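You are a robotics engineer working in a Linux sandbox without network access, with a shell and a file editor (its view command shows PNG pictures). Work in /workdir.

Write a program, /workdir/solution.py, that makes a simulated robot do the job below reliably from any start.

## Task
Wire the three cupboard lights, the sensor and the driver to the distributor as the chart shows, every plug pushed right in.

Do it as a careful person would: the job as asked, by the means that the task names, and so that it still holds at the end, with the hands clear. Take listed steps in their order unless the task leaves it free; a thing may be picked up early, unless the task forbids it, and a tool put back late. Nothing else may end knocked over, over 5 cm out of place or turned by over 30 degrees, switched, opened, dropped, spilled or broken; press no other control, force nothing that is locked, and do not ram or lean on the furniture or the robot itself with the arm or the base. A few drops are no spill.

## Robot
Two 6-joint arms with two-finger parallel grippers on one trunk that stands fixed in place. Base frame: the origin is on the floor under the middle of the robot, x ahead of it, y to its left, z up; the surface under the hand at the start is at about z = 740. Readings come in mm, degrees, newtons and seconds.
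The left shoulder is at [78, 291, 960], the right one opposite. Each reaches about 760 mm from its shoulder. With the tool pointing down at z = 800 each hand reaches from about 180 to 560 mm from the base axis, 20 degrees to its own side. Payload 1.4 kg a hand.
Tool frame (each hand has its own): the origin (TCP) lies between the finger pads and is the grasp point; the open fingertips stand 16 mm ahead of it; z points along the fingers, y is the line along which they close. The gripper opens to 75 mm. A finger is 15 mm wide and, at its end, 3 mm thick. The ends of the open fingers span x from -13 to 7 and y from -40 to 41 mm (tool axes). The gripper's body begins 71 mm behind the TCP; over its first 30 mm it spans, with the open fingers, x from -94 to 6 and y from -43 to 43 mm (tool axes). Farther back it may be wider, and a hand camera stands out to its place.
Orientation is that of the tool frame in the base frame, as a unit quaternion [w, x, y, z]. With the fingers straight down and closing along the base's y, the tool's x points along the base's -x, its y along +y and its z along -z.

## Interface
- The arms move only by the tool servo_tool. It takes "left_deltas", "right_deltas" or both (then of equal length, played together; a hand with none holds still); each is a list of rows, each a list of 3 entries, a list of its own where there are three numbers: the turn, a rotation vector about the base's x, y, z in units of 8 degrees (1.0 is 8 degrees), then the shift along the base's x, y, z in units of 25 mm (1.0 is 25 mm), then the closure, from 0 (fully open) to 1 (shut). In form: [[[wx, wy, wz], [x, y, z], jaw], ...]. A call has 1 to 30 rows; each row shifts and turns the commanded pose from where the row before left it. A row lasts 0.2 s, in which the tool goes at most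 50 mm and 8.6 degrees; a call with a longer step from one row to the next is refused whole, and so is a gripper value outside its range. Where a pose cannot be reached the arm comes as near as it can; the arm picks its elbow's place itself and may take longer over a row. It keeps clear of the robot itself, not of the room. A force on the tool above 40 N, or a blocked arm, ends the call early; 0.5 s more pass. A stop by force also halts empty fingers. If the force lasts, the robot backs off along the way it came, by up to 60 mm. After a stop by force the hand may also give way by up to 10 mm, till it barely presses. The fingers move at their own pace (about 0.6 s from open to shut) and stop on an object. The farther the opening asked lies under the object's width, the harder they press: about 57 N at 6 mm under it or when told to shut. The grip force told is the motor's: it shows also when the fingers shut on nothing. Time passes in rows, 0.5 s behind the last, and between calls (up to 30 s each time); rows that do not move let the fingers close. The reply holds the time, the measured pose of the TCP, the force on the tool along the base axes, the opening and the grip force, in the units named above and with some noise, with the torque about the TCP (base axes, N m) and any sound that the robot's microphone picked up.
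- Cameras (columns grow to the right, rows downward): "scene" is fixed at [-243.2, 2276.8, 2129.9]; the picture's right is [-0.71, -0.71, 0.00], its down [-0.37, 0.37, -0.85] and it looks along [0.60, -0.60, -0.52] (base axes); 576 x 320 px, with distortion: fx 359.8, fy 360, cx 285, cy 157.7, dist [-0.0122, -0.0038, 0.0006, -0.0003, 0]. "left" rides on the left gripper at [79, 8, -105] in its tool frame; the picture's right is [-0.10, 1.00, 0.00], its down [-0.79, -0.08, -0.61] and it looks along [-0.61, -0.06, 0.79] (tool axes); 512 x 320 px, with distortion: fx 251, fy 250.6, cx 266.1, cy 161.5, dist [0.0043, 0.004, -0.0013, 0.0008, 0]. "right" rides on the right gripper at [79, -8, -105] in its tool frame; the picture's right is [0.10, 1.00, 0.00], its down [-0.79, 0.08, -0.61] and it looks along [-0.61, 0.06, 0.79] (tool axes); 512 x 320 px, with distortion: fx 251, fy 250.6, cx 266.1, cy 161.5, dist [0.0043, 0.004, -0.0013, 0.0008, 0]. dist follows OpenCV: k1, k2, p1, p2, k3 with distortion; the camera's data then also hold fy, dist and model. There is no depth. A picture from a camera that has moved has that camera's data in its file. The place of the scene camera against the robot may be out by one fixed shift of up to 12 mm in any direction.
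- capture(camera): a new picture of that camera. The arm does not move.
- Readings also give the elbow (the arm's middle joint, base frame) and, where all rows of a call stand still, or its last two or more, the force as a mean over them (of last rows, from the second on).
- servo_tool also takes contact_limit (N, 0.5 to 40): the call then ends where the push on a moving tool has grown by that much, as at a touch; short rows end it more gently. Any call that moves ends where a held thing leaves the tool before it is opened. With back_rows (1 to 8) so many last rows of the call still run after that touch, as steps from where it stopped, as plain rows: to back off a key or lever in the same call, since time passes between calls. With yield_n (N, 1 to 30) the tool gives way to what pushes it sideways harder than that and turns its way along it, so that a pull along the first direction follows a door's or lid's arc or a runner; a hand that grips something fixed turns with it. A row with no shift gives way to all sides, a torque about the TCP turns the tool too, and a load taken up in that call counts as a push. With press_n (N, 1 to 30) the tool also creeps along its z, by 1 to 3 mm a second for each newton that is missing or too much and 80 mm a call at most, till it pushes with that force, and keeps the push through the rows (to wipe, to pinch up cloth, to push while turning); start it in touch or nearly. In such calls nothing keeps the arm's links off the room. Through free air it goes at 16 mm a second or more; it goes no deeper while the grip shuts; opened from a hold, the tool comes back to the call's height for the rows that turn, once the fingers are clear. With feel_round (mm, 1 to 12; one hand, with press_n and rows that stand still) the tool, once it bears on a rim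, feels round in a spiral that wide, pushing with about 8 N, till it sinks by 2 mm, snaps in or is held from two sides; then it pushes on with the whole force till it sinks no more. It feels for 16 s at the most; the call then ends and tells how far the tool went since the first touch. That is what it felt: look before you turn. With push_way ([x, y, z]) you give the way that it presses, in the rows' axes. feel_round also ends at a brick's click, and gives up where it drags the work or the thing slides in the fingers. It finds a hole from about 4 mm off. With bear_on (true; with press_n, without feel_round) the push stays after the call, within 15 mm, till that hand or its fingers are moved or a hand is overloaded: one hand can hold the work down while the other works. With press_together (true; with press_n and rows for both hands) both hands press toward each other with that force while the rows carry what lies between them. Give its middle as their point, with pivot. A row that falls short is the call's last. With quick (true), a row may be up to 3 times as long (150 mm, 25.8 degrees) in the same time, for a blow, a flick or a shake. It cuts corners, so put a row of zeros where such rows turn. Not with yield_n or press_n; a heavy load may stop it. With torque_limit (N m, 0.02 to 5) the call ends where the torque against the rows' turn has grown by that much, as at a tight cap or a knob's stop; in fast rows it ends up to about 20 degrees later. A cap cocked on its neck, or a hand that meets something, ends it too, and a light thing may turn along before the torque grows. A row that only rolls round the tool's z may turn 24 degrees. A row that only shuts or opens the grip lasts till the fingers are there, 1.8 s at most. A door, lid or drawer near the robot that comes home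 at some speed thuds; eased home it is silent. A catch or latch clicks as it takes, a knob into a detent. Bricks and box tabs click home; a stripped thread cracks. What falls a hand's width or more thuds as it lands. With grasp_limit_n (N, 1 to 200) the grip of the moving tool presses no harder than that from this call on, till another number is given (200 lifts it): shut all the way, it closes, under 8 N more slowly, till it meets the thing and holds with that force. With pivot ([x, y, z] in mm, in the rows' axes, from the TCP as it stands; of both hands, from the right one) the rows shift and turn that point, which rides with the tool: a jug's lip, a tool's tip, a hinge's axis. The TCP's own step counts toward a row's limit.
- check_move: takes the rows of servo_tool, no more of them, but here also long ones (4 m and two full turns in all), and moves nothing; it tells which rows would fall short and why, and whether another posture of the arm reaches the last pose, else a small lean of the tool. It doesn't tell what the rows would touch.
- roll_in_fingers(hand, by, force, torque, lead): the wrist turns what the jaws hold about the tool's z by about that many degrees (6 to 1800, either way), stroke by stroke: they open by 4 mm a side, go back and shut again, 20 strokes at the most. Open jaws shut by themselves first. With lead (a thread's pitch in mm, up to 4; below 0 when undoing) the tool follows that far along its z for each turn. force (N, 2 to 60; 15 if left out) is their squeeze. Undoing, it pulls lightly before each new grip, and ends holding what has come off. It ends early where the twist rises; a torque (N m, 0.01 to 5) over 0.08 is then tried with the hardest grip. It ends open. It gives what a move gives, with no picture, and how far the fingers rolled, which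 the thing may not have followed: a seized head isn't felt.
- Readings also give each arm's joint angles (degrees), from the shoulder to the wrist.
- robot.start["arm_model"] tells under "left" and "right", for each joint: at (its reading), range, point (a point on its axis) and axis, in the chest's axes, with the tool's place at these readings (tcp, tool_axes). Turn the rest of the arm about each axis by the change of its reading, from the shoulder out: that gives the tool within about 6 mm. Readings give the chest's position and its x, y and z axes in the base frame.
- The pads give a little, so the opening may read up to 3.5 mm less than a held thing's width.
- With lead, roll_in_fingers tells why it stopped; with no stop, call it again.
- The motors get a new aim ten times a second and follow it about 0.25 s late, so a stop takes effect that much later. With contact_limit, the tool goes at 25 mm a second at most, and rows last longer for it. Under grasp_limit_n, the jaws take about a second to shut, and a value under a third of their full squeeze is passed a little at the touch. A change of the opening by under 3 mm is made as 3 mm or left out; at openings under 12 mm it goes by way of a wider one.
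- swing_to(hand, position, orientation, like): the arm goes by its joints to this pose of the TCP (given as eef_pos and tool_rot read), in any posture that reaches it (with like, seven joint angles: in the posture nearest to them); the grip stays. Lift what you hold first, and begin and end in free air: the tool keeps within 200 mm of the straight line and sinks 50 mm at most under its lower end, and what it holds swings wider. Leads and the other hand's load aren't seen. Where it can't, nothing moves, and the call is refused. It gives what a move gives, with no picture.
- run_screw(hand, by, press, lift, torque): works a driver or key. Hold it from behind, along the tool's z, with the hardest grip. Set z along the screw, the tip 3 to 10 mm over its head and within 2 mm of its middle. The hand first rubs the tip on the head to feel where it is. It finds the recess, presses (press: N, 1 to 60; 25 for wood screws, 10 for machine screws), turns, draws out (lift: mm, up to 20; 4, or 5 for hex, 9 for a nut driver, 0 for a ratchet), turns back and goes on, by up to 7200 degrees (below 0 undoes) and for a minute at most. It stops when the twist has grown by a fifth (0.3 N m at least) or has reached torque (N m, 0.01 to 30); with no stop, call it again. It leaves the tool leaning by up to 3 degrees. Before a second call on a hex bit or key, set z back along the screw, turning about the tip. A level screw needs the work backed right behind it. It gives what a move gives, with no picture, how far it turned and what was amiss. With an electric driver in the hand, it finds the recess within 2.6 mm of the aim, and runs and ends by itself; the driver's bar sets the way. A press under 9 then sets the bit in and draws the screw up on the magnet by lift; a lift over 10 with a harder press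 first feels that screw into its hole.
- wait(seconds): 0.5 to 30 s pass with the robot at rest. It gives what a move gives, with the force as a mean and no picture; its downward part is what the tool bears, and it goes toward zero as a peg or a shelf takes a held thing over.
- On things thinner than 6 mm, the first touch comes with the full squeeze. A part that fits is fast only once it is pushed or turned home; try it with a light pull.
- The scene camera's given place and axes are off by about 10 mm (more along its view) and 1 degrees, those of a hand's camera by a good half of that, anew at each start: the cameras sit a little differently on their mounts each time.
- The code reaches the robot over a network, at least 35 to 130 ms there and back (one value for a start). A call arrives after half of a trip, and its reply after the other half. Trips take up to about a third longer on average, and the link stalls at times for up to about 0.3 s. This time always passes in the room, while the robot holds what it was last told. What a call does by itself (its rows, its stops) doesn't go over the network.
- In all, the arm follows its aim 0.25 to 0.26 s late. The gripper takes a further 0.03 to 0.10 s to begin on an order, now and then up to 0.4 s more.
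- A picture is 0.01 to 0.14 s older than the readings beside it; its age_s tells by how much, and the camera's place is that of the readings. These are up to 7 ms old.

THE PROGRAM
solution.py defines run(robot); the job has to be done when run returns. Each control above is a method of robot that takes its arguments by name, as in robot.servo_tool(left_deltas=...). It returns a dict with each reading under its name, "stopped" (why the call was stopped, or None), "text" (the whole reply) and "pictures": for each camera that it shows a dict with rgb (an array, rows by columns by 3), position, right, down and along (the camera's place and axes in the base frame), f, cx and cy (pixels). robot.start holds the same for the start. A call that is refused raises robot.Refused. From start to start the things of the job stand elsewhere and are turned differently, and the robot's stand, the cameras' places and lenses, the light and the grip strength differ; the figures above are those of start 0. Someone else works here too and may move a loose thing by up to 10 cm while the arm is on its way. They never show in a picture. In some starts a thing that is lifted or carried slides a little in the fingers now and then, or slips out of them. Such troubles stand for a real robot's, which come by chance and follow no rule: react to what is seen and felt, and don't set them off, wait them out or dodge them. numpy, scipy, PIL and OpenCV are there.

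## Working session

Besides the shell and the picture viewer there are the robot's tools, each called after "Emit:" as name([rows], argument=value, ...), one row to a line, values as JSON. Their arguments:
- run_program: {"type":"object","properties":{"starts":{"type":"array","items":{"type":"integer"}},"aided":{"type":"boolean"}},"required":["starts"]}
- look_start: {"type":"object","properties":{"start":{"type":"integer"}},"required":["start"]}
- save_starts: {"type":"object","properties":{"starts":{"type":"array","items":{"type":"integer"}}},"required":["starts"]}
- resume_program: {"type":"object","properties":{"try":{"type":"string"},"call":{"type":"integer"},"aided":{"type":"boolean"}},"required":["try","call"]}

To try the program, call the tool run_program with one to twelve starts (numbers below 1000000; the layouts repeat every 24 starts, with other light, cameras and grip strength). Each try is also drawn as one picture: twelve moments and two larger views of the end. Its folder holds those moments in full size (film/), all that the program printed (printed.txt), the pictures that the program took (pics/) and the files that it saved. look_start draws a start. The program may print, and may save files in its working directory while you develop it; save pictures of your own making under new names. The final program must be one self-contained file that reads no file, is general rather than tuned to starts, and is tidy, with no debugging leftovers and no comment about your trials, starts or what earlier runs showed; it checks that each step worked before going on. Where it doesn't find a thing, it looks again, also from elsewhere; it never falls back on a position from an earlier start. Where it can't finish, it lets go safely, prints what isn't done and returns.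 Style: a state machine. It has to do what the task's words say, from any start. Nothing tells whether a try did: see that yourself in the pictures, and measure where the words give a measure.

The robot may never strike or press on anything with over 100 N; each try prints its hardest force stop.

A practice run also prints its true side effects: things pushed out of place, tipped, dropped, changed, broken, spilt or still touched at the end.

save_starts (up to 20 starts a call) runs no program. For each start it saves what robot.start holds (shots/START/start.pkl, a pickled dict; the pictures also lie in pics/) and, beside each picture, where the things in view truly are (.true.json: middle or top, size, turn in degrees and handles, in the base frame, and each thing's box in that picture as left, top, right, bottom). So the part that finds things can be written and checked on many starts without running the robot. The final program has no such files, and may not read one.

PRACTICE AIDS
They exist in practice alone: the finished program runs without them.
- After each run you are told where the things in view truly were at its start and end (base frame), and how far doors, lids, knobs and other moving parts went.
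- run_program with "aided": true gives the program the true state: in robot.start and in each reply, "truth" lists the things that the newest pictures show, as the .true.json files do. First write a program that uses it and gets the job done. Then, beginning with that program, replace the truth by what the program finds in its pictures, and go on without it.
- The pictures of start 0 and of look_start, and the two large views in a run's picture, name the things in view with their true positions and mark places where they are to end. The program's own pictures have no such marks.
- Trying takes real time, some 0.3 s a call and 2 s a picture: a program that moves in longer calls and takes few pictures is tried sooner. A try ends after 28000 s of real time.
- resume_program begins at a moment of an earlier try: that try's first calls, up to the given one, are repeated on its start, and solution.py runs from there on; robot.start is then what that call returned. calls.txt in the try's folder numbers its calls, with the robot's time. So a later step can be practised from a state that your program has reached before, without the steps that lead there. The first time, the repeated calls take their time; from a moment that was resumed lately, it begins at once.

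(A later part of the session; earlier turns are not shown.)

View /workdir/view/a.png

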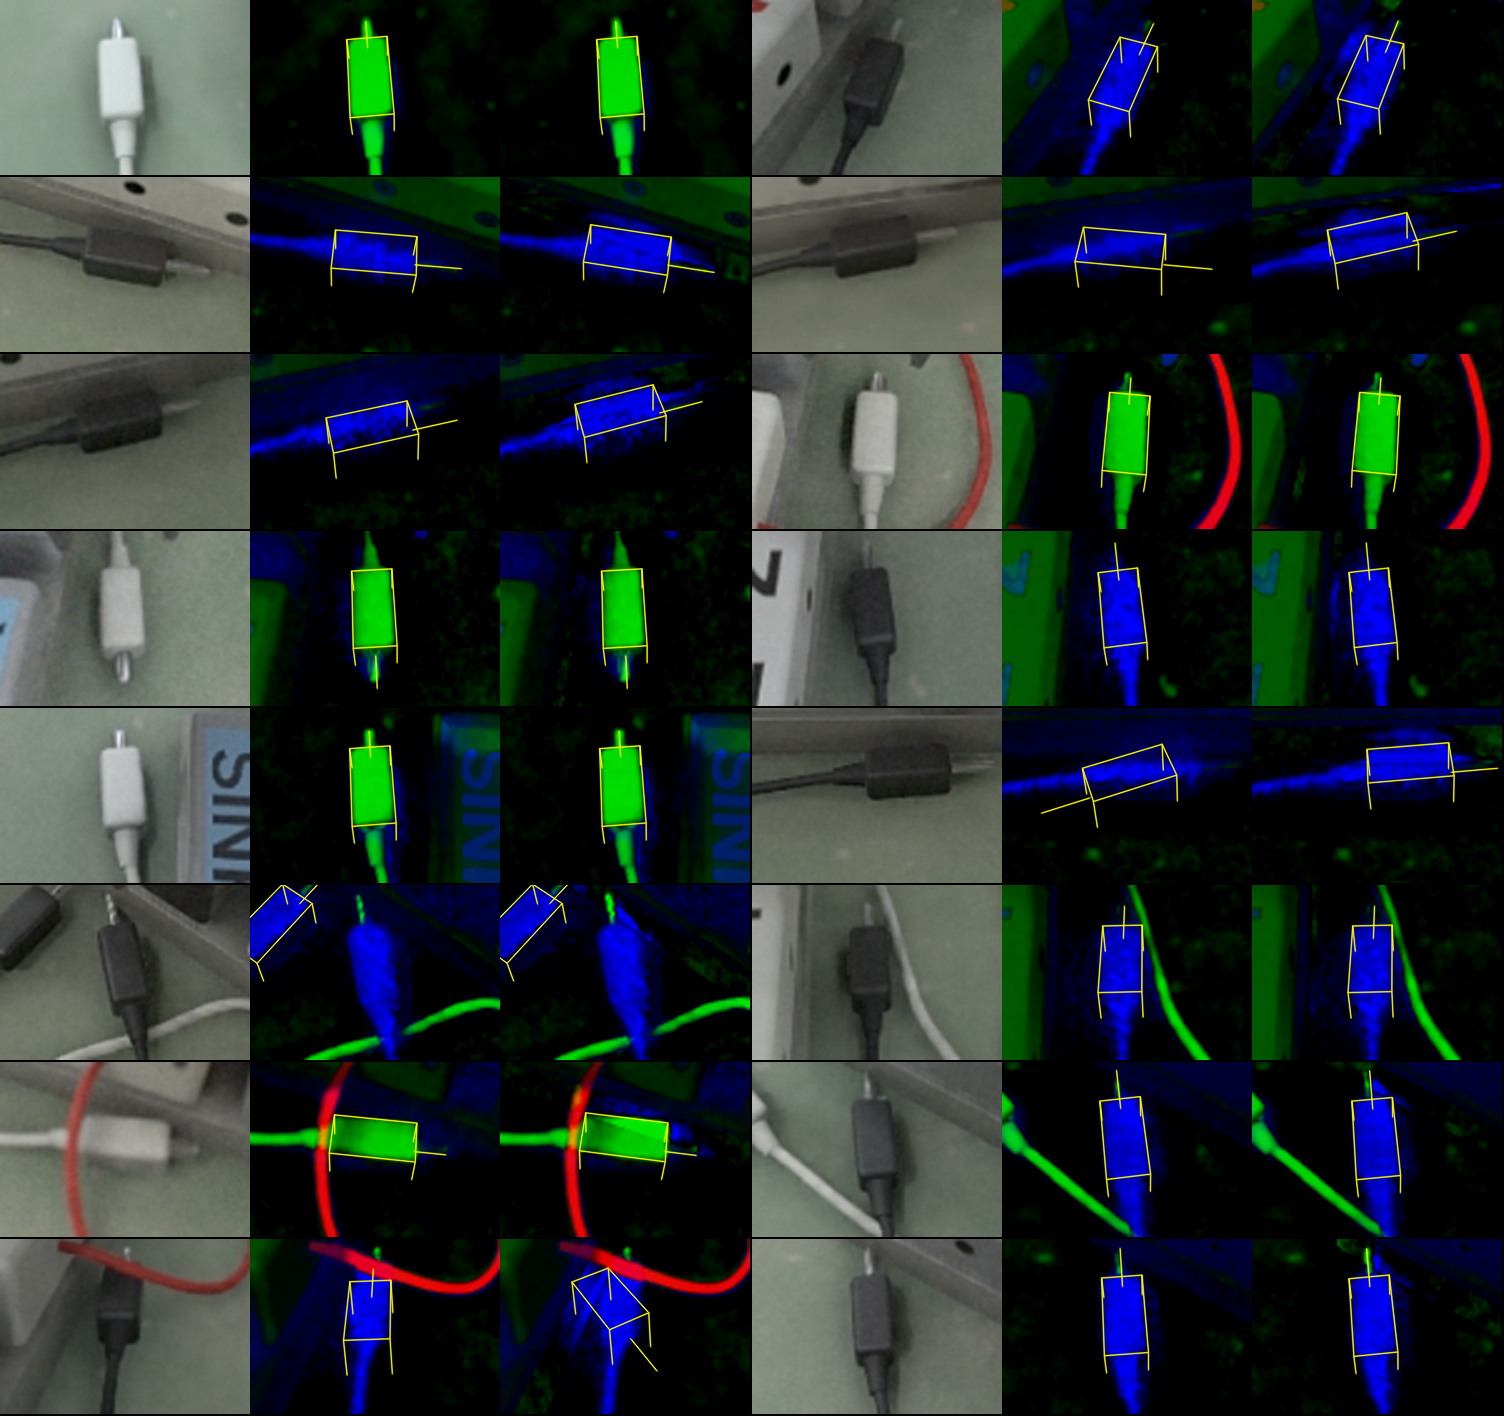

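```bash
cd /workdir; wc -l src/*.py
```

```text
   213 src/a_geometry.py
   167 src/b_arm.py
   194 src/c_calibration.py
   193 src/d_motion.py
   145 src/e_board.py
    73 src/f_chart.py
   259 src/g_leads.py
   218 src/h_plans.py
    53 src/i_outlines.py
   127 src/j_wiring.py
   475 src/z_job.py
  2117 total
```

```bash
cd /workdir; cat src/g_leads.py
```

```text
# ----------------------------------------------------------------------------------------------------------------
# Plugs and leads on the table. A plug's frame: the middle of its body, x along the pin
# ----------------------------------------------------------------------------------------------------------------

COLOURS = WHITE, BLACK, RED = ("white", "black", "red")
HALF_LENGTH, HALF_WIDTH, TAIL, CABLE_RADIUS = 13.0, 6.5, 10.0, 1.75
PIN = {WHITE: 10.0, BLACK: 15.0, RED: 10.0}
CABLE = {WHITE: 430.0, BLACK: 265.0, RED: 245.0}  # from tail to tail, or to the driver
WORST_MISFIT = 70.0
GREEN = np.float32([-0.2, 1.0, -0.8])
TABLE_FRONT, TABLE_RIGHT, TABLE_LEFT = -248.0, -440.0, 505.0
BODY = np.array(list(itertools.product((-HALF_LENGTH, HALF_LENGTH), *[(-HALF_WIDTH, HALF_WIDTH)] * 2)))


class Plug:
    """A plug and how it lies; fit tells how clearly it was seen, and surety how clearly which end has the pin."""

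    def __init__(self, colour, centre, axes, fit=0.0, surety=0.0):
        self.colour, self.centre, self.axes, self.fit, self.surety = colour, vec(centre), axes, fit, surety

    def reversed(self):
        return Plug(self.colour, self.centre, self.axes * [-1, -1, 1], self.fit, -self.surety)

    @property
    def heading(self):
        return heading_of(self.axes[:, 0])

    def place(self, along, left=0.0, up=0.0):
        return self.centre + np.stack(np.broadcast_arrays(along, left, up), -1) @ self.axes.T

    def __repr__(self):  #DBG
        return f"<{self.colour} {self.centre.round(1)} h{self.heading:.0f} f{self.fit:.2f} s{self.surety:.2f}>"  #DBG


def on_table(local, margin=0.0):
    """Whether these places, in the board's frame, lie on the free part of the table."""
    ahead, left = local[..., 0], local[..., 1]
    plate = (ahead > PLATE[0] - margin) & (left > PLATE[1] - margin) & (left < PLATE[2] + margin)
    return ((ahead > TABLE_FRONT + margin) & (ahead < BACK_WALL - margin) & (left > TABLE_RIGHT + margin)
            & (left < TABLE_LEFT - margin) & ~plate)


def relief_of(view, board):
    """Each pixel's colour against that of the table around it, and for each paint how far the pixel is to be trusted."""
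    colour = np.log(blur(view.rgb.astype(np.float32), 0.6) + 3.0)
    small = cv2.resize(colour, None, fx=0.25, fy=0.25, interpolation=cv2.INTER_AREA)
    pixels = 4.0 * np.indices(small.shape[:2])[::-1].reshape(2, -1).T + 1.5

    def free(height, margin):
        places = view.on_plane(pixels, UP * (TABLE + height))
        inside = on_table(board.local(places), margin) & ((places - view.eye) @ view.axes[:, 2] > 0)
        return inside.reshape(small.shape[:2]).astype(np.float32)

    table = free(0.0, 3.0) * shrink(view.open_mask(), 4)[2::4, 2::4]
    if table.sum() < 30:
        return np.zeros_like(colour), 0.0
    ground = np.broadcast_to(np.median(small[table > 0], 0), small.shape)
    for spread, sigma in ((0.3, 8.0), (0.16, 4.0), (0.12, 3.0)):
        weight = table * np.exp(-((small - ground) ** 2).mean(2) / spread ** 2 - (((small - ground) @ GREEN) / 0.1) ** 2)
        ground = (blur(small * weight[..., None], sigma) + 0.02 * ground) / (blur(weight, sigma) + 0.02)[..., None]
    low, high = free(0.0, 0.0), free(2 * HALF_WIDTH + 1.0, 0.0)
    ground, trust = [cv2.resize(image, view.rgb.shape[1::-1], interpolation=cv2.INTER_LINEAR)
                     for image in (ground, np.dstack([np.maximum(low, high), low, np.maximum(low, high)]))]
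    return colour - ground, trust


def greyness(relief):
    """1 for what lacks the table's green. A shadow is as green as the table, which tells it from a black plug."""
    return np.clip(-blur(relief @ GREEN, 0.6) / 0.17, -0.2, 1.1)


def paints(view, board):
    """How white, black and red each pixel is against the table around it, in three channels of about 0 to 1."""
    relief, trust = relief_of(view, board)
    light, red = relief.mean(2), np.clip((relief[..., 0] - relief[..., 1:].mean(2) - 0.3) / 0.7, 0.0, 1.0)
    grey = greyness(relief) * np.clip(1.0 - 3.0 * red, 0.0, 1.0)
    dark = np.clip((-light - 0.1) / 0.3, 0.0, 1.0)
    white = (1.0 - dark) * (0.4 * grey + 0.6 * np.clip(light / 0.45, -0.2, 1.1) * (red < 0.2))
    black = 0.75 * grey * dark + 0.3 * np.clip((-light - 0.3) / 0.6, 0.0, 1.0) * (red < 0.2)
    return bridged(np.float32(np.dstack([white, black, red]) * (0.4 + 0.6 * trust)))


def bridged(paint):
    """The paints with each of them carried on under the cables of other colours that lie across it."""
    own = np.maximum(paint, 0.0)
    cover = np.clip(cv2.dilate(own.sum(2, keepdims=True) - own, disc(1)) / 0.5, 0.0, 1.0)
    return paint + cover * (cv2.morphologyEx(paint, cv2.MORPH_CLOSE, disc(6)) - paint)


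def before_plate(view, board, paint):
    """The paints with what lies before the plate's grey front judged against that front, which is alike all along."""
    if board.local(view.eye)[0] > PLATE[0] - 10.0:
        return paint
    light = blur(view.log.mean(2), 0.6)
    front = Grid(board.place(PLATE[0], PLATE[2], PLATE_TOP), -UP, -board.axes[:, 1], (20, int(PLATE[2] - PLATE[1])))
    shades, seen = view.sample(front.points(), light)
    ground = np.ma.median(np.ma.array(shades, mask=~seen), 1, keepdims=True).filled(0.0)
    for spread in (0.3, 0.2, 0.15):
        weight = seen * np.exp(-((shades - ground) / spread) ** 2)
        total, weight = ndimage.gaussian_filter1d([shades * weight, weight], 20.0)
        ground = np.float32((total + 0.02 * ground) / (weight + 0.02))
    places = view.on_plane(np.indices(light.shape)[::-1].reshape(2, -1).T, front.origin, board.axes[:, 0])
    rows, columns = [each.reshape(light.shape) for each in front.cell(places)]
    light -= lookup(ground, columns, rows)
    own = np.dstack([np.clip(light / 0.5, 0.0, 1.0), np.clip((-light - 0.08) / 0.35, 0.0, 1.0) * (paint[..., 2] < 0.2), paint[..., 2]])
    share = np.clip(np.minimum(rows, PLATE_TOP - TABLE + 1.0 - rows), 0.0, 1.0) * (columns > 0) * (columns < front.shape[1])
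    return np.float32(paint + share[..., None] * (own - paint))


def plug_fit(view, image, centres, axes, margin):
    """How well plugs in these poses fit one channel of a view's paints, and what share of each one is in view."""
    eye = np.einsum("nij,ni->nj", axes, view.eye - centres)

    def shade(points):
        values, seen = view.sample(centres[:, None] + np.einsum("nij,pj->npi", axes, points), image)
        return values, seen.astype(np.float32)

    def step(points, normal):
        (inner, seen), (outer, seen_too) = shade(points - margin * normal), shade(points + margin * normal)
        return ((inner - outer) * seen * seen_too).sum(1) / np.maximum((seen * seen_too).sum(1), 0.5 * len(points))

    top, seen = shade(np.array([(x, y, HALF_WIDTH) for x in np.linspace(-10, 10, 5) for y in (-4, 0, 4)]))
    top = np.minimum(top, 1.0)
    mean = (top * seen).sum(1) / np.maximum(seen.sum(1), 1.0)
    fit = solid = 0.4 * mean + 0.6 * np.sort(np.where(seen > 0, top, mean[:, None]), 1)[:, :7].mean(1)
    for axis, sign in itertools.product((0, 1), (-1, 1)):
        normal, half = sign * np.eye(3)[axis], BODY[-1, axis]
        spots = np.linspace(-11, 11, 7) if axis else (-5.0, -3.5, 3.5, 5.0)
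        edge = half * normal + np.outer(spots, np.eye(3)[1 - axis])
        shown = np.clip((eye @ normal - half) / np.maximum(eye[:, 2], 1.0) * HALF_WIDTH / margin, 0.0, 1.0)
        upper, lower = step(edge + HALF_WIDTH * UP, normal), step(edge - (HALF_WIDTH - 1.0) * UP, normal)
        fit = fit + (0.4 if axis else 0.3) * (np.maximum(upper, -0.1) + shown * np.maximum(lower, 0.0))
    return fit * np.clip(0.4 + 1.1 * solid, 0.4, 1.0), seen.mean(1)


def tail_fit(view, image, plug):
    """How clearly a view shows a tail with a cable behind this plug: from about -1 (none) to 1."""
    eye = (view.eye - plug.centre) @ plug.axes

    def shade(along, left, up):
        values, seen = view.sample(plug.place(along, left, up), image)
        hidden = along + (eye[0] - along) * (HALF_WIDTH - up) / (eye[2] - up) > -HALF_LENGTH - 1.5
        return (np.clip(values / 0.8, 0.0, 1.0) - 0.5) * (seen & ~(hidden & (eye[0] > along)))

    flanks = shade(np.array([-15.5, -18.0, -20.5]), np.array([[-2.3], [2.3]]), 1.0).mean()
    swing, bend, run = np.meshgrid(np.arange(-24, 25, 6), np.arange(-2.4, 2.5, 0.4), np.arange(2, 40, 4), indexing="ij")
    arcs = -HALF_LENGTH - TAIL - 4.0 * np.exp(1j * np.radians(swing + bend * run)).cumsum(2)
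    cable = np.average(shade(arcs.real, arcs.imag, np.maximum(-0.2 * run, -4.5)), 2, 50.0 - run).max()
    return 0.8 * flanks + 1.2 * cable


class Scan:
    """What some views of the table show of the plugs and leads."""

    def __init__(self, views, board):
        self.views, self.board = views, board
        self.paints = {view: before_plate(view, board, paints(view, board)) for view in views}

    def picture(self, grid):
        """The paints on a raster, and how well each cell is seen."""
        return mosaic(self.views, grid.points(), self.paints.get)

    def witnesses(self, colour, point):
        """The views that see a point best, each with its weight and its paint of a colour."""
        rated = [(view.sample(point)[1] * (view.eye[2] - TABLE) / norm(view.eye - point) ** 2, view) for view in self.views]
        return [(quality ** 2, view, np.ascontiguousarray(self.paints[view][..., COLOURS.index(colour)]))
                for quality, view in sorted(rated, key=lambda pair: -pair[0])[:3] if quality > 0]

    def fits(self, colour, centres, axes, margin):
        total, weights = np.zeros(len(centres)), 1e-30
        for weight, view, image in self.witnesses(colour, centres.mean(0)):
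            fit, share = plug_fit(view, image, centres, axes, margin)
            weight *= share.mean() ** 4 + 1e-3
            total, weights = total + weight * fit, weights + weight
        return total / weights

    def tail(self, plug):
        """How clearly the views show a tail with a cable behind this plug, or 0 if none of them can tell."""
        witnesses = self.witnesses(plug.colour, plug.place(-HALF_LENGTH))
        return (sum(weight * tail_fit(view, image, plug) for weight, view, image in witnesses)
                / (1e-30 + sum(weight for weight, _, _ in witnesses)))

    def orient(self, plug):
        """The plug, turned round if the cable is seen at its other end."""
        plug.surety = self.tail(plug) - self.tail(plug.reversed())
        return plug if plug.surety > 0 else plug.reversed()

    def search(self, plug, reach, step, turns, margin):
        """The best of the poses around that of a plug."""
        shifts = np.arange(-reach, reach + 0.01, step)
        centres = plug.place(*np.meshgrid(shifts, shifts)).reshape(-1, 3)
        axes = np.array([frame(plug.heading + angle) for angle in turns])
        centres, axes = np.repeat(centres, len(axes), 0), np.tile(axes, (len(centres), 1, 1))
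        fits = self.fits(plug.colour, centres, axes, margin)
        return Plug(plug.colour, centres[fits.argmax()], axes[fits.argmax()], fits.max())

    def sharpen(self, plug):
        plug = self.search(plug, 3.0, 1.0, np.arange(-12, 13, 4), 1.6)
        return self.search(plug, 1.0, 0.5, np.arange(-3, 4, 1.5), 1.2)

    def plugs(self, colour, around=None, reach=None):
        """All that may be plugs of a colour, the clearest first."""
        if around is None:
            grid = self.board.plan(60, TABLE_LEFT, TABLE + 11.0, (215, 630), 1.5)
        else:
            grid = Grid(vec(around[:2] + reach, TABLE + 11.0), (-1, 0, 0), (0, -1, 0), (int(reach / 0.75),) * 2, 1.5)
        picture, quality = self.picture(grid)
        inside = on_table(self.board.local(grid.points()), -4.0) & (quality > 0.2)
        solid = blur(cv2.morphologyEx(np.clip(picture[..., COLOURS.index(colour)], 0, 1) * inside, cv2.MORPH_OPEN, disc(2)), 4.0)
        peaks = np.argwhere((solid == cv2.dilate(solid, disc(5))) & (solid > 0.12))
        found = []
        for row, column in sorted(peaks, key=lambda peak: -solid[tuple(peak)])[:16]:
            plug = Plug(colour, vec(grid.place(row, column)[:2], TABLE + HALF_WIDTH), np.eye(3))
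            found.append(self.sharpen(self.search(plug, 7.5, 2.5, np.arange(0, 180, 15), 2.4)))
        distinct = []
        for plug in sorted(found, key=lambda each: -each.fit):
            local = self.board.local(plug.centre)
            if on_table(local, 2.0 if local[0] < 15.0 else 30.0) and not any(overlap(plug, other) for other in distinct):
                distinct.append(self.orient(plug))
        return distinct

    def misfits(self, plugs):
        """For each two of these white plugs, how badly a white cable of the right length fits between their tails."""
        grid = self.board.plan(20.0, TABLE_LEFT, TABLE + 3.0, (290, 945))
        picture, quality = self.picture(grid)
        gaps = np.where(quality > 0.2, 1.0 - np.clip(blur(picture[..., 0], 0.7) / 0.7, 0.0, 1.0), 0.6).astype(np.float32)
        tails, ways = [np.array([complex(*grid.cell(plug.place(along))) for plug in plugs])
                       for along in (-HALF_LENGTH - TAIL, -HALF_LENGTH - TAIL - 1.0)]
        ways = ways - tails
        costs = np.empty((len(plugs), len(plugs)))
        for k, (tail, way) in enumerate(zip(tails, ways)):
            ends, courses, cost = trace(gaps, tail, way, CABLE[WHITE])
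            miss = (ends[:, None] - tails) / ways
            costs[k] = (cost[:, None] + (miss.real / 3.0) ** 2 + (miss.imag / 2.0) ** 2
                        + (np.angle(-courses[:, None] / ways, deg=True) / 15.0) ** 2).min(0)
        return np.minimum(0.5 * (costs + costs.T), WORST_MISFIT)


def trace(gaps, start, way, length):
    """The ends, last directions and costs of the smooth lines of that length that keep best off the gaps.

    Places and directions are complex numbers: row + i * column.
    """
    count, bends = round(length / 6.0), np.array([-24.0, -12.0, -4.0, 0.0, 4.0, 12.0, 24.0])
    ends, ways, costs = np.array([start]), np.array([way]), np.zeros(1)
    for _ in range(count):
        ways = ways[:, None] * np.exp(1j * np.radians(bends))
        middles, ends = [(ends[:, None] + ways * part * length / count).ravel() for part in (0.5, 1.0)]
        costs = (costs[:, None] + (bends / 22.0) ** 2).ravel() + sum(lookup(gaps, p.imag, p.real) for p in (middles, ends))
        ways, order = ways.ravel(), costs.argsort()
        cells = np.round(ends.real / 2.0) + 1e3 * np.round(ends.imag / 3.0) + 1e6 * np.round(np.angle(ways, deg=True) / 10.0)
        keep = order[np.sort(np.unique(cells[order], return_index=True)[1])[:1500]]
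        ends, ways, costs = ends[keep], ways[keep], costs[keep]
    return ends, ways, costs


def overlap(plug, other):
    axis, other_axis = [each.place(np.linspace(-11, 11, 6)) for each in (plug, other)]
    return norm(axis[:, None, :2] - other_axis[:, :2], 2).min() < 8.0
```

```bash
cd /workdir; cat src/h_plans.py
```

```text
# ----------------------------------------------------------------------------------------------------------------
# Plans: how to take a plug, and where to lay it down first if no hand can bring it to its socket as it lies
# ----------------------------------------------------------------------------------------------------------------

OPEN_GAP = 22.0
STOWED, LAID = -45.0, -68.0  # how far ahead a plug may be put down
ARCH = -140.0  # the cable of a seated plug hangs over the table up to here
# Where the fingertips may take a plug: how far along it, how high over the table, how wide open, at what cost.
Hold = collections.namedtuple("Hold", "along height gap cost")
BODY_HOLDS = (Hold(-3.0, 3.0, OPEN_GAP, 0.0), Hold(-7.0, 4.8, OPEN_GAP, 0.6), Hold(2.0, 4.8, OPEN_GAP, 0.8))
CABLE_HOLD = Hold(-35.0, 0.7, 15.0, 4.0)
END_TO_END = Hold(0.0, 4.9, 36.0, 4.5)  # pinches the corners of a plug that lies along the plate
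DRAW = 32.0  # how far such a plug is drawn away
CAMERA_BOX = np.array(list(itertools.product((63.0, 95.0), (-26.0, 26.0), (-121.0, -89.0))))


@functools.lru_cache(maxsize=None)
def hand_points(gap):
    """Points all over the fingers, the gripper's body and the camera, in the tool frame."""
    return np.array([a + part * (b - a) for piece in finger_slices(gap) + [CAMERA_BOX]
                     for a, b in itertools.combinations(piece, 2) for part in (0.0, 0.15, 0.35, 0.65, 1.0)])


def seat(board, colour, left, height=SOCKET_HEIGHT, out=0.0, lean=(0.0, 0.0)):
    """A plug with its pin in line with a socket, so far out of it, and leaning by a pitch and a roll."""
    axes = frame(board.heading, *lean)
    return Plug(colour, board.place(PIN[colour] - out, left, height) - (HALF_LENGTH + PIN[colour]) * axes[:, 0], axes)


class Grip:
    """A way to hold a plug: the pose of an arm's tool in the plug's frame."""

    def __init__(self, arm, tcp, tool, hold):
        self.arm, self.tcp, self.tool, self.hold = arm, tcp, tool, hold

    @classmethod
    def astride(cls, arm, tool, hold, side=0.0):
        """The grip with the fingertips on both sides of a lying plug."""
        tips = np.array([(x, y * hold.gap, FINGERTIP[2]) for x in (FINGER[0][1], FINGER_BACK) for y in (-0.5, 0.5)]) @ tool.T
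        return cls(arm, vec(hold.along, side, hold.height - HALF_WIDTH) - vec(tips.mean(0)[:2], tips[:, 2].min()), tool, hold)

    def closed(self, tcp, tool, plug):
        """The grip that comes of shutting the fingers in this pose, which centre and straighten the plug."""
        ahead = plug.axes[:, 0] @ tool * [1, 0, 1]
        ahead, side = ahead / norm(ahead), vec(0, np.sign(self.tool[1, 1]), 0)
        axes = np.array([ahead, side, np.cross(ahead, side)])
        return Grip(self.arm, axes @ ((tcp - plug.centre) @ tool * [1, 0, 1]), axes, self.hold)

    def tipped(self, pitch, rise=0.0):
        """The same grip on a plug that sits with its nose raised by pitch and its middle by rise."""
        spin = frame(0.0, pitch)
        return Grip(self.arm, (self.tcp - rise * UP) @ spin, spin.T @ self.tool, self.hold)

    def is_holding(self):
        """Whether the fingers stand as far apart as a cable is thick, or a plug across its faces or its edges."""
        gap = self.arm.gap
        return 0.4 < gap < 9.0 if self.hold is CABLE_HOLD else 10.5 < gap < 13.6 or 15.8 < gap < 17.8

    def check(self):
        if not self.is_holding():
            raise Trouble("the plug has slipped out")

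    def pose(self, plug):
        return plug.place(*self.tcp), plug.axes @ self.tool

    def point(self, along):
        """A point on the plug's axis in the tool frame."""
        return (vec(along, 0, 0) - self.tcp) @ self.tool

    def below(self, plug):
        """The plug in the hand as it would lie on the table straight below."""
        tcp, tool = self.arm.true_pose()
        return Plug(plug.colour, vec((tcp + tool @ self.point(0.0))[:2], TABLE + HALF_WIDTH),
                    frame(heading_of(tool @ self.tool[0])), plug.fit, plug.surety)


class Plan:
    """Take a plug with a grip, then lay it down as goal shows or, with no goal, plug it in with this lean."""

    def __init__(self, cost, grip, lean=(0.0, 0.0), goal=None):
        self.cost, self.grip, self.lean, self.goal = cost, grip, lean, goal

    def __bool__(self):
        return bool(self.cost < math.inf)


def cheapest(plans):
    return min(plans, key=lambda plan: plan.cost, default=Plan(math.inf, None))


def distance(points, plug, below=0.0, cable=0.0):
    """How near these points come to a plug with so much of its cable, or to the space that reaches so far below."""
    along, left, up = ((points - plug.centre) @ plug.axes).T
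    radius = np.interp(-along - HALF_LENGTH, (2.0, 3.0, TAIL), (HALF_WIDTH, 4.0, 3.0))
    return np.maximum.reduce([along - HALF_LENGTH - 2.0, -along - HALF_LENGTH - TAIL - cable, np.abs(left) - radius,
                              up - radius, -up - radius - below]).min()


class Planner:
    """Finds plans for one plug among the other plugs, loose and seated. It shuns the holds that have failed."""

    def __init__(self, arms, board, plug, socket, loose, seated, failures, droop):
        self.arms, self.board, self.plug, self.socket = arms, board, plug, socket
        self.loose, self.seated, self.droop = loose, seated, droop
        self.costs = {hold: hold.cost + 2.5 * failures[hold] for hold in (*BODY_HOLDS, CABLE_HOLD, END_TO_END)}

    def entries(self):
        return {hold: list(self.ways_in(hold)) for hold in BODY_HOLDS}

    def strain(self, grip, plug):
        """A cost for holding a plug in this pose; infinite where the arm or the room does not allow it."""
        tcp, tool = grip.pose(plug)
        local = hand_points(round(grip.hold.gap))
        points = tcp + local @ tool.T
        margin = 0.04 * (FINGERTIP[2] - local[:, 2])
        loose, seated = [[other for other in plugs if norm(other.centre - tcp) < 150.0] for plugs in (self.loose, self.seated)]
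        if (self.board.clearance(points) < margin).any() or any(distance(points, other, 35.0, 3.0) < 1.5 for other in seated):
            return math.inf
        crowding = sum(np.interp(distance(points, other), (0.0, 2.0, 5.0), (15.0, 2.5, 0.0)) for other in loose)
        crowding += sum(2.5 * (distance(points, other, 35.0, 20.0) < 1.0) for other in seated)
        return grip.arm.strain(tcp, tool) + crowding

    def way_in(self, grip, pitch=0.0):
        """The best roll with which a grip can push the plug, pitched by so much, into its socket."""
        best = cheapest([])
        for roll in (0, -12, 12, -24, 24):
            if best.cost > 1.2 + abs(roll) / 20.0:
                ends = [seat(self.board, self.plug.colour, self.socket, out=out, lean=(pitch, roll)) for out in (0.0, 35.0)]
                best = cheapest([best, Plan(max(self.strain(grip, end) for end in ends) + abs(roll) / 10.0, grip, (pitch, roll))])
        return best

    def ways_in(self, hold):
        """The grips in which an arm can take the plug to its socket, given that its nose will hang down."""
        for arm, tilt in itertools.product(self.arms, (26, 18, 34, 10)):
            grip = Grip.astride(arm, tool_axes(0.0, tilt), hold)
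            plan = self.way_in(grip.tipped(-self.droop, self.droop / 5.0))
            if plan:
                yield Plan(plan.cost + abs(tilt + self.droop - 31.0) / 20.0, grip, plan.lean)

    def direct(self, plug, holds=BODY_HOLDS):
        """The best plan that takes a plug from this pose straight to the socket."""
        return cheapest(Plan(way.cost + self.costs[hold] + self.strain(way.grip, plug), way.grip, way.lean)
                        for hold in holds for way in self.entries[hold])

    def grips(self):
        """The grips that can lift the plug, whichever way round, as plans without a goal."""
        for hold, arm, spin in itertools.product((*BODY_HOLDS, CABLE_HOLD), self.arms, (0, 180)):
            for tilt, roll in itertools.product((10, -10, 30, 42), (0, -14, 14)):
                grip = Grip.astride(arm, tool_axes(spin, tilt, roll), hold)
                yield Plan(self.costs[hold] + abs(tilt - 10) / 30.0 + abs(roll) / 10.0 + self.strain(grip, self.plug), grip)

    def drawings(self):
        """For a plug that lies by the plate: the plans that pinch it end to end and draw it off sideways."""
        if on_table(self.board.local(self.plug.centre), 25.0):
            return
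        for arm, way, tilt in itertools.product(self.arms, (-1.0, 1.0), (40, 30, 48)):
            grip = Grip.astride(arm, tool_axes(90.0 * way, tilt), END_TO_END, -2.0 * way)
            goal = Plug(self.plug.colour, self.plug.place(0.0, -DRAW * way), self.plug.axes)
            if on_table(self.board.local(goal.centre), 22.0):
                strain = max(self.strain(grip, self.plug), arm.strain(*grip.pose(goal)))
                yield Plan(self.costs[END_TO_END] + abs(tilt - 40) / 20.0 + strain, grip, goal=goal)

    def places(self, scan, anchor, taut, arches, stow):
        """Poses to lay the plug down in, each with a cost for the cable's bend, its pull and what lies there.

        The arches are the sockets of other leads. To stow the plug is to lay it close before its own socket.
        """
        board, plug = self.board, self.plug
        grid = board.plan(0.0, TABLE_LEFT, TABLE + 3.0, (130, 475), 2.0)
        clutter = np.clip(scan.picture(grid)[0].max(2) - 0.25, 0.0, 1.0)
        footprint = np.meshgrid(np.arange(-24.0, 30.0, 3.0), np.arange(-18.0, 19.0, 3.0))
        needed = wrap(board.heading - plug.heading)
        for angle in [0.0, *np.copysign(np.arange(20.0, abs(needed) + 10.0, 15.0), needed)]:
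            chord = 110.0 * np.sinc(angle / 360.0)
            natural = plug.centre - 110.0 * level(plug.heading) + chord * level(plug.heading + angle / 2)
            middle = board.place(STOWED - 1.0, self.socket, plug.centre[2]) if stow else natural
            bend = abs(needed - angle) / 40.0 if stow else abs(angle) / 60.0
            for shift in itertools.product(np.arange(-7, 8) * (10.0 if stow else 20.0), repeat=2):
                goal = Plug(plug.colour, middle + board.axes @ vec(shift, 0.0), frame(plug.heading + angle))
                local = board.local(goal.centre)
                stretch = -math.inf if anchor is None else norm(goal.place(-HALF_LENGTH - TAIL - 25.0) - anchor) + 25.0
                stretch -= CABLE[plug.colour]
                if local[0] < (STOWED if stow else LAID) and on_table(local, 40.0) and not (taut and stretch > -25.0):
                    rows, columns = grid.cell(goal.place(*footprint))
                    covered = (local[0] > ARCH) * sum(max(60.0 - abs(local[1] - left), 0.0) for left in arches) / 8.0
                    yield (norm(shift) / 35.0 + bend + covered + max(stretch, 0.0) / 60.0
                           + 40.0 * lookup(clutter, columns, rows).mean()
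                           + 5.0 * any(norm(other.centre - goal.centre) < 40.0 for other in self.loose)), goal

    def detour(self, plans, places):
        """A plan that lays the plug where it can go on to its socket, or else on the way to such a place."""
        plans = sorted(filter(None, plans), key=lambda plan: plan.cost)
        plans = [plan for arm, way in itertools.product(self.arms, (-1, 1)) for plan in
                 [each for each in plans if each.grip.arm is arm and way * each.grip.tool[1, 1] > 0][:3]]
        closed = [plan.grip.closed(*plan.grip.pose(self.plug), self.plug) for plan in plans]

        def carry(cost, goal):
            return cheapest(Plan(cost + plan.cost + self.strain(grip, goal), plan.grip, goal=goal)
                            for plan, grip in zip(plans, closed))

        best, least = cheapest([]), cheapest(plans).cost
        places = sorted(places, key=lambda place: place[0])
        for cost, goal in places:
            if cost + least >= best.cost - 1.0:
                break
            plan = carry(cost, goal)
            if plan.cost < best.cost:
                spring = math.copysign(5.0 + abs(wrap(goal.heading - self.plug.heading)) / 6.0, wrap(goal.heading - self.board.heading))
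                plan.cost += max(self.direct(Plug(goal.colour, goal.centre, frame(goal.heading + angle)), BODY_HOLDS[:1]).cost
                                 for angle in (0.0, spring))
                best = cheapest([best, plan])
        if best:
            return best
        stage = self.board.place(-110.0, self.socket)
        places = [(0.3 * cost + norm(goal.centre - stage) / 40.0 + abs(wrap(goal.heading - self.board.heading)) / 20.0, goal)
                  for cost, goal in places if norm(goal.centre - self.plug.centre) > 30.0]
        return next(filter(None, (carry(*place) for place in sorted(places, key=lambda place: place[0]))), best)
```

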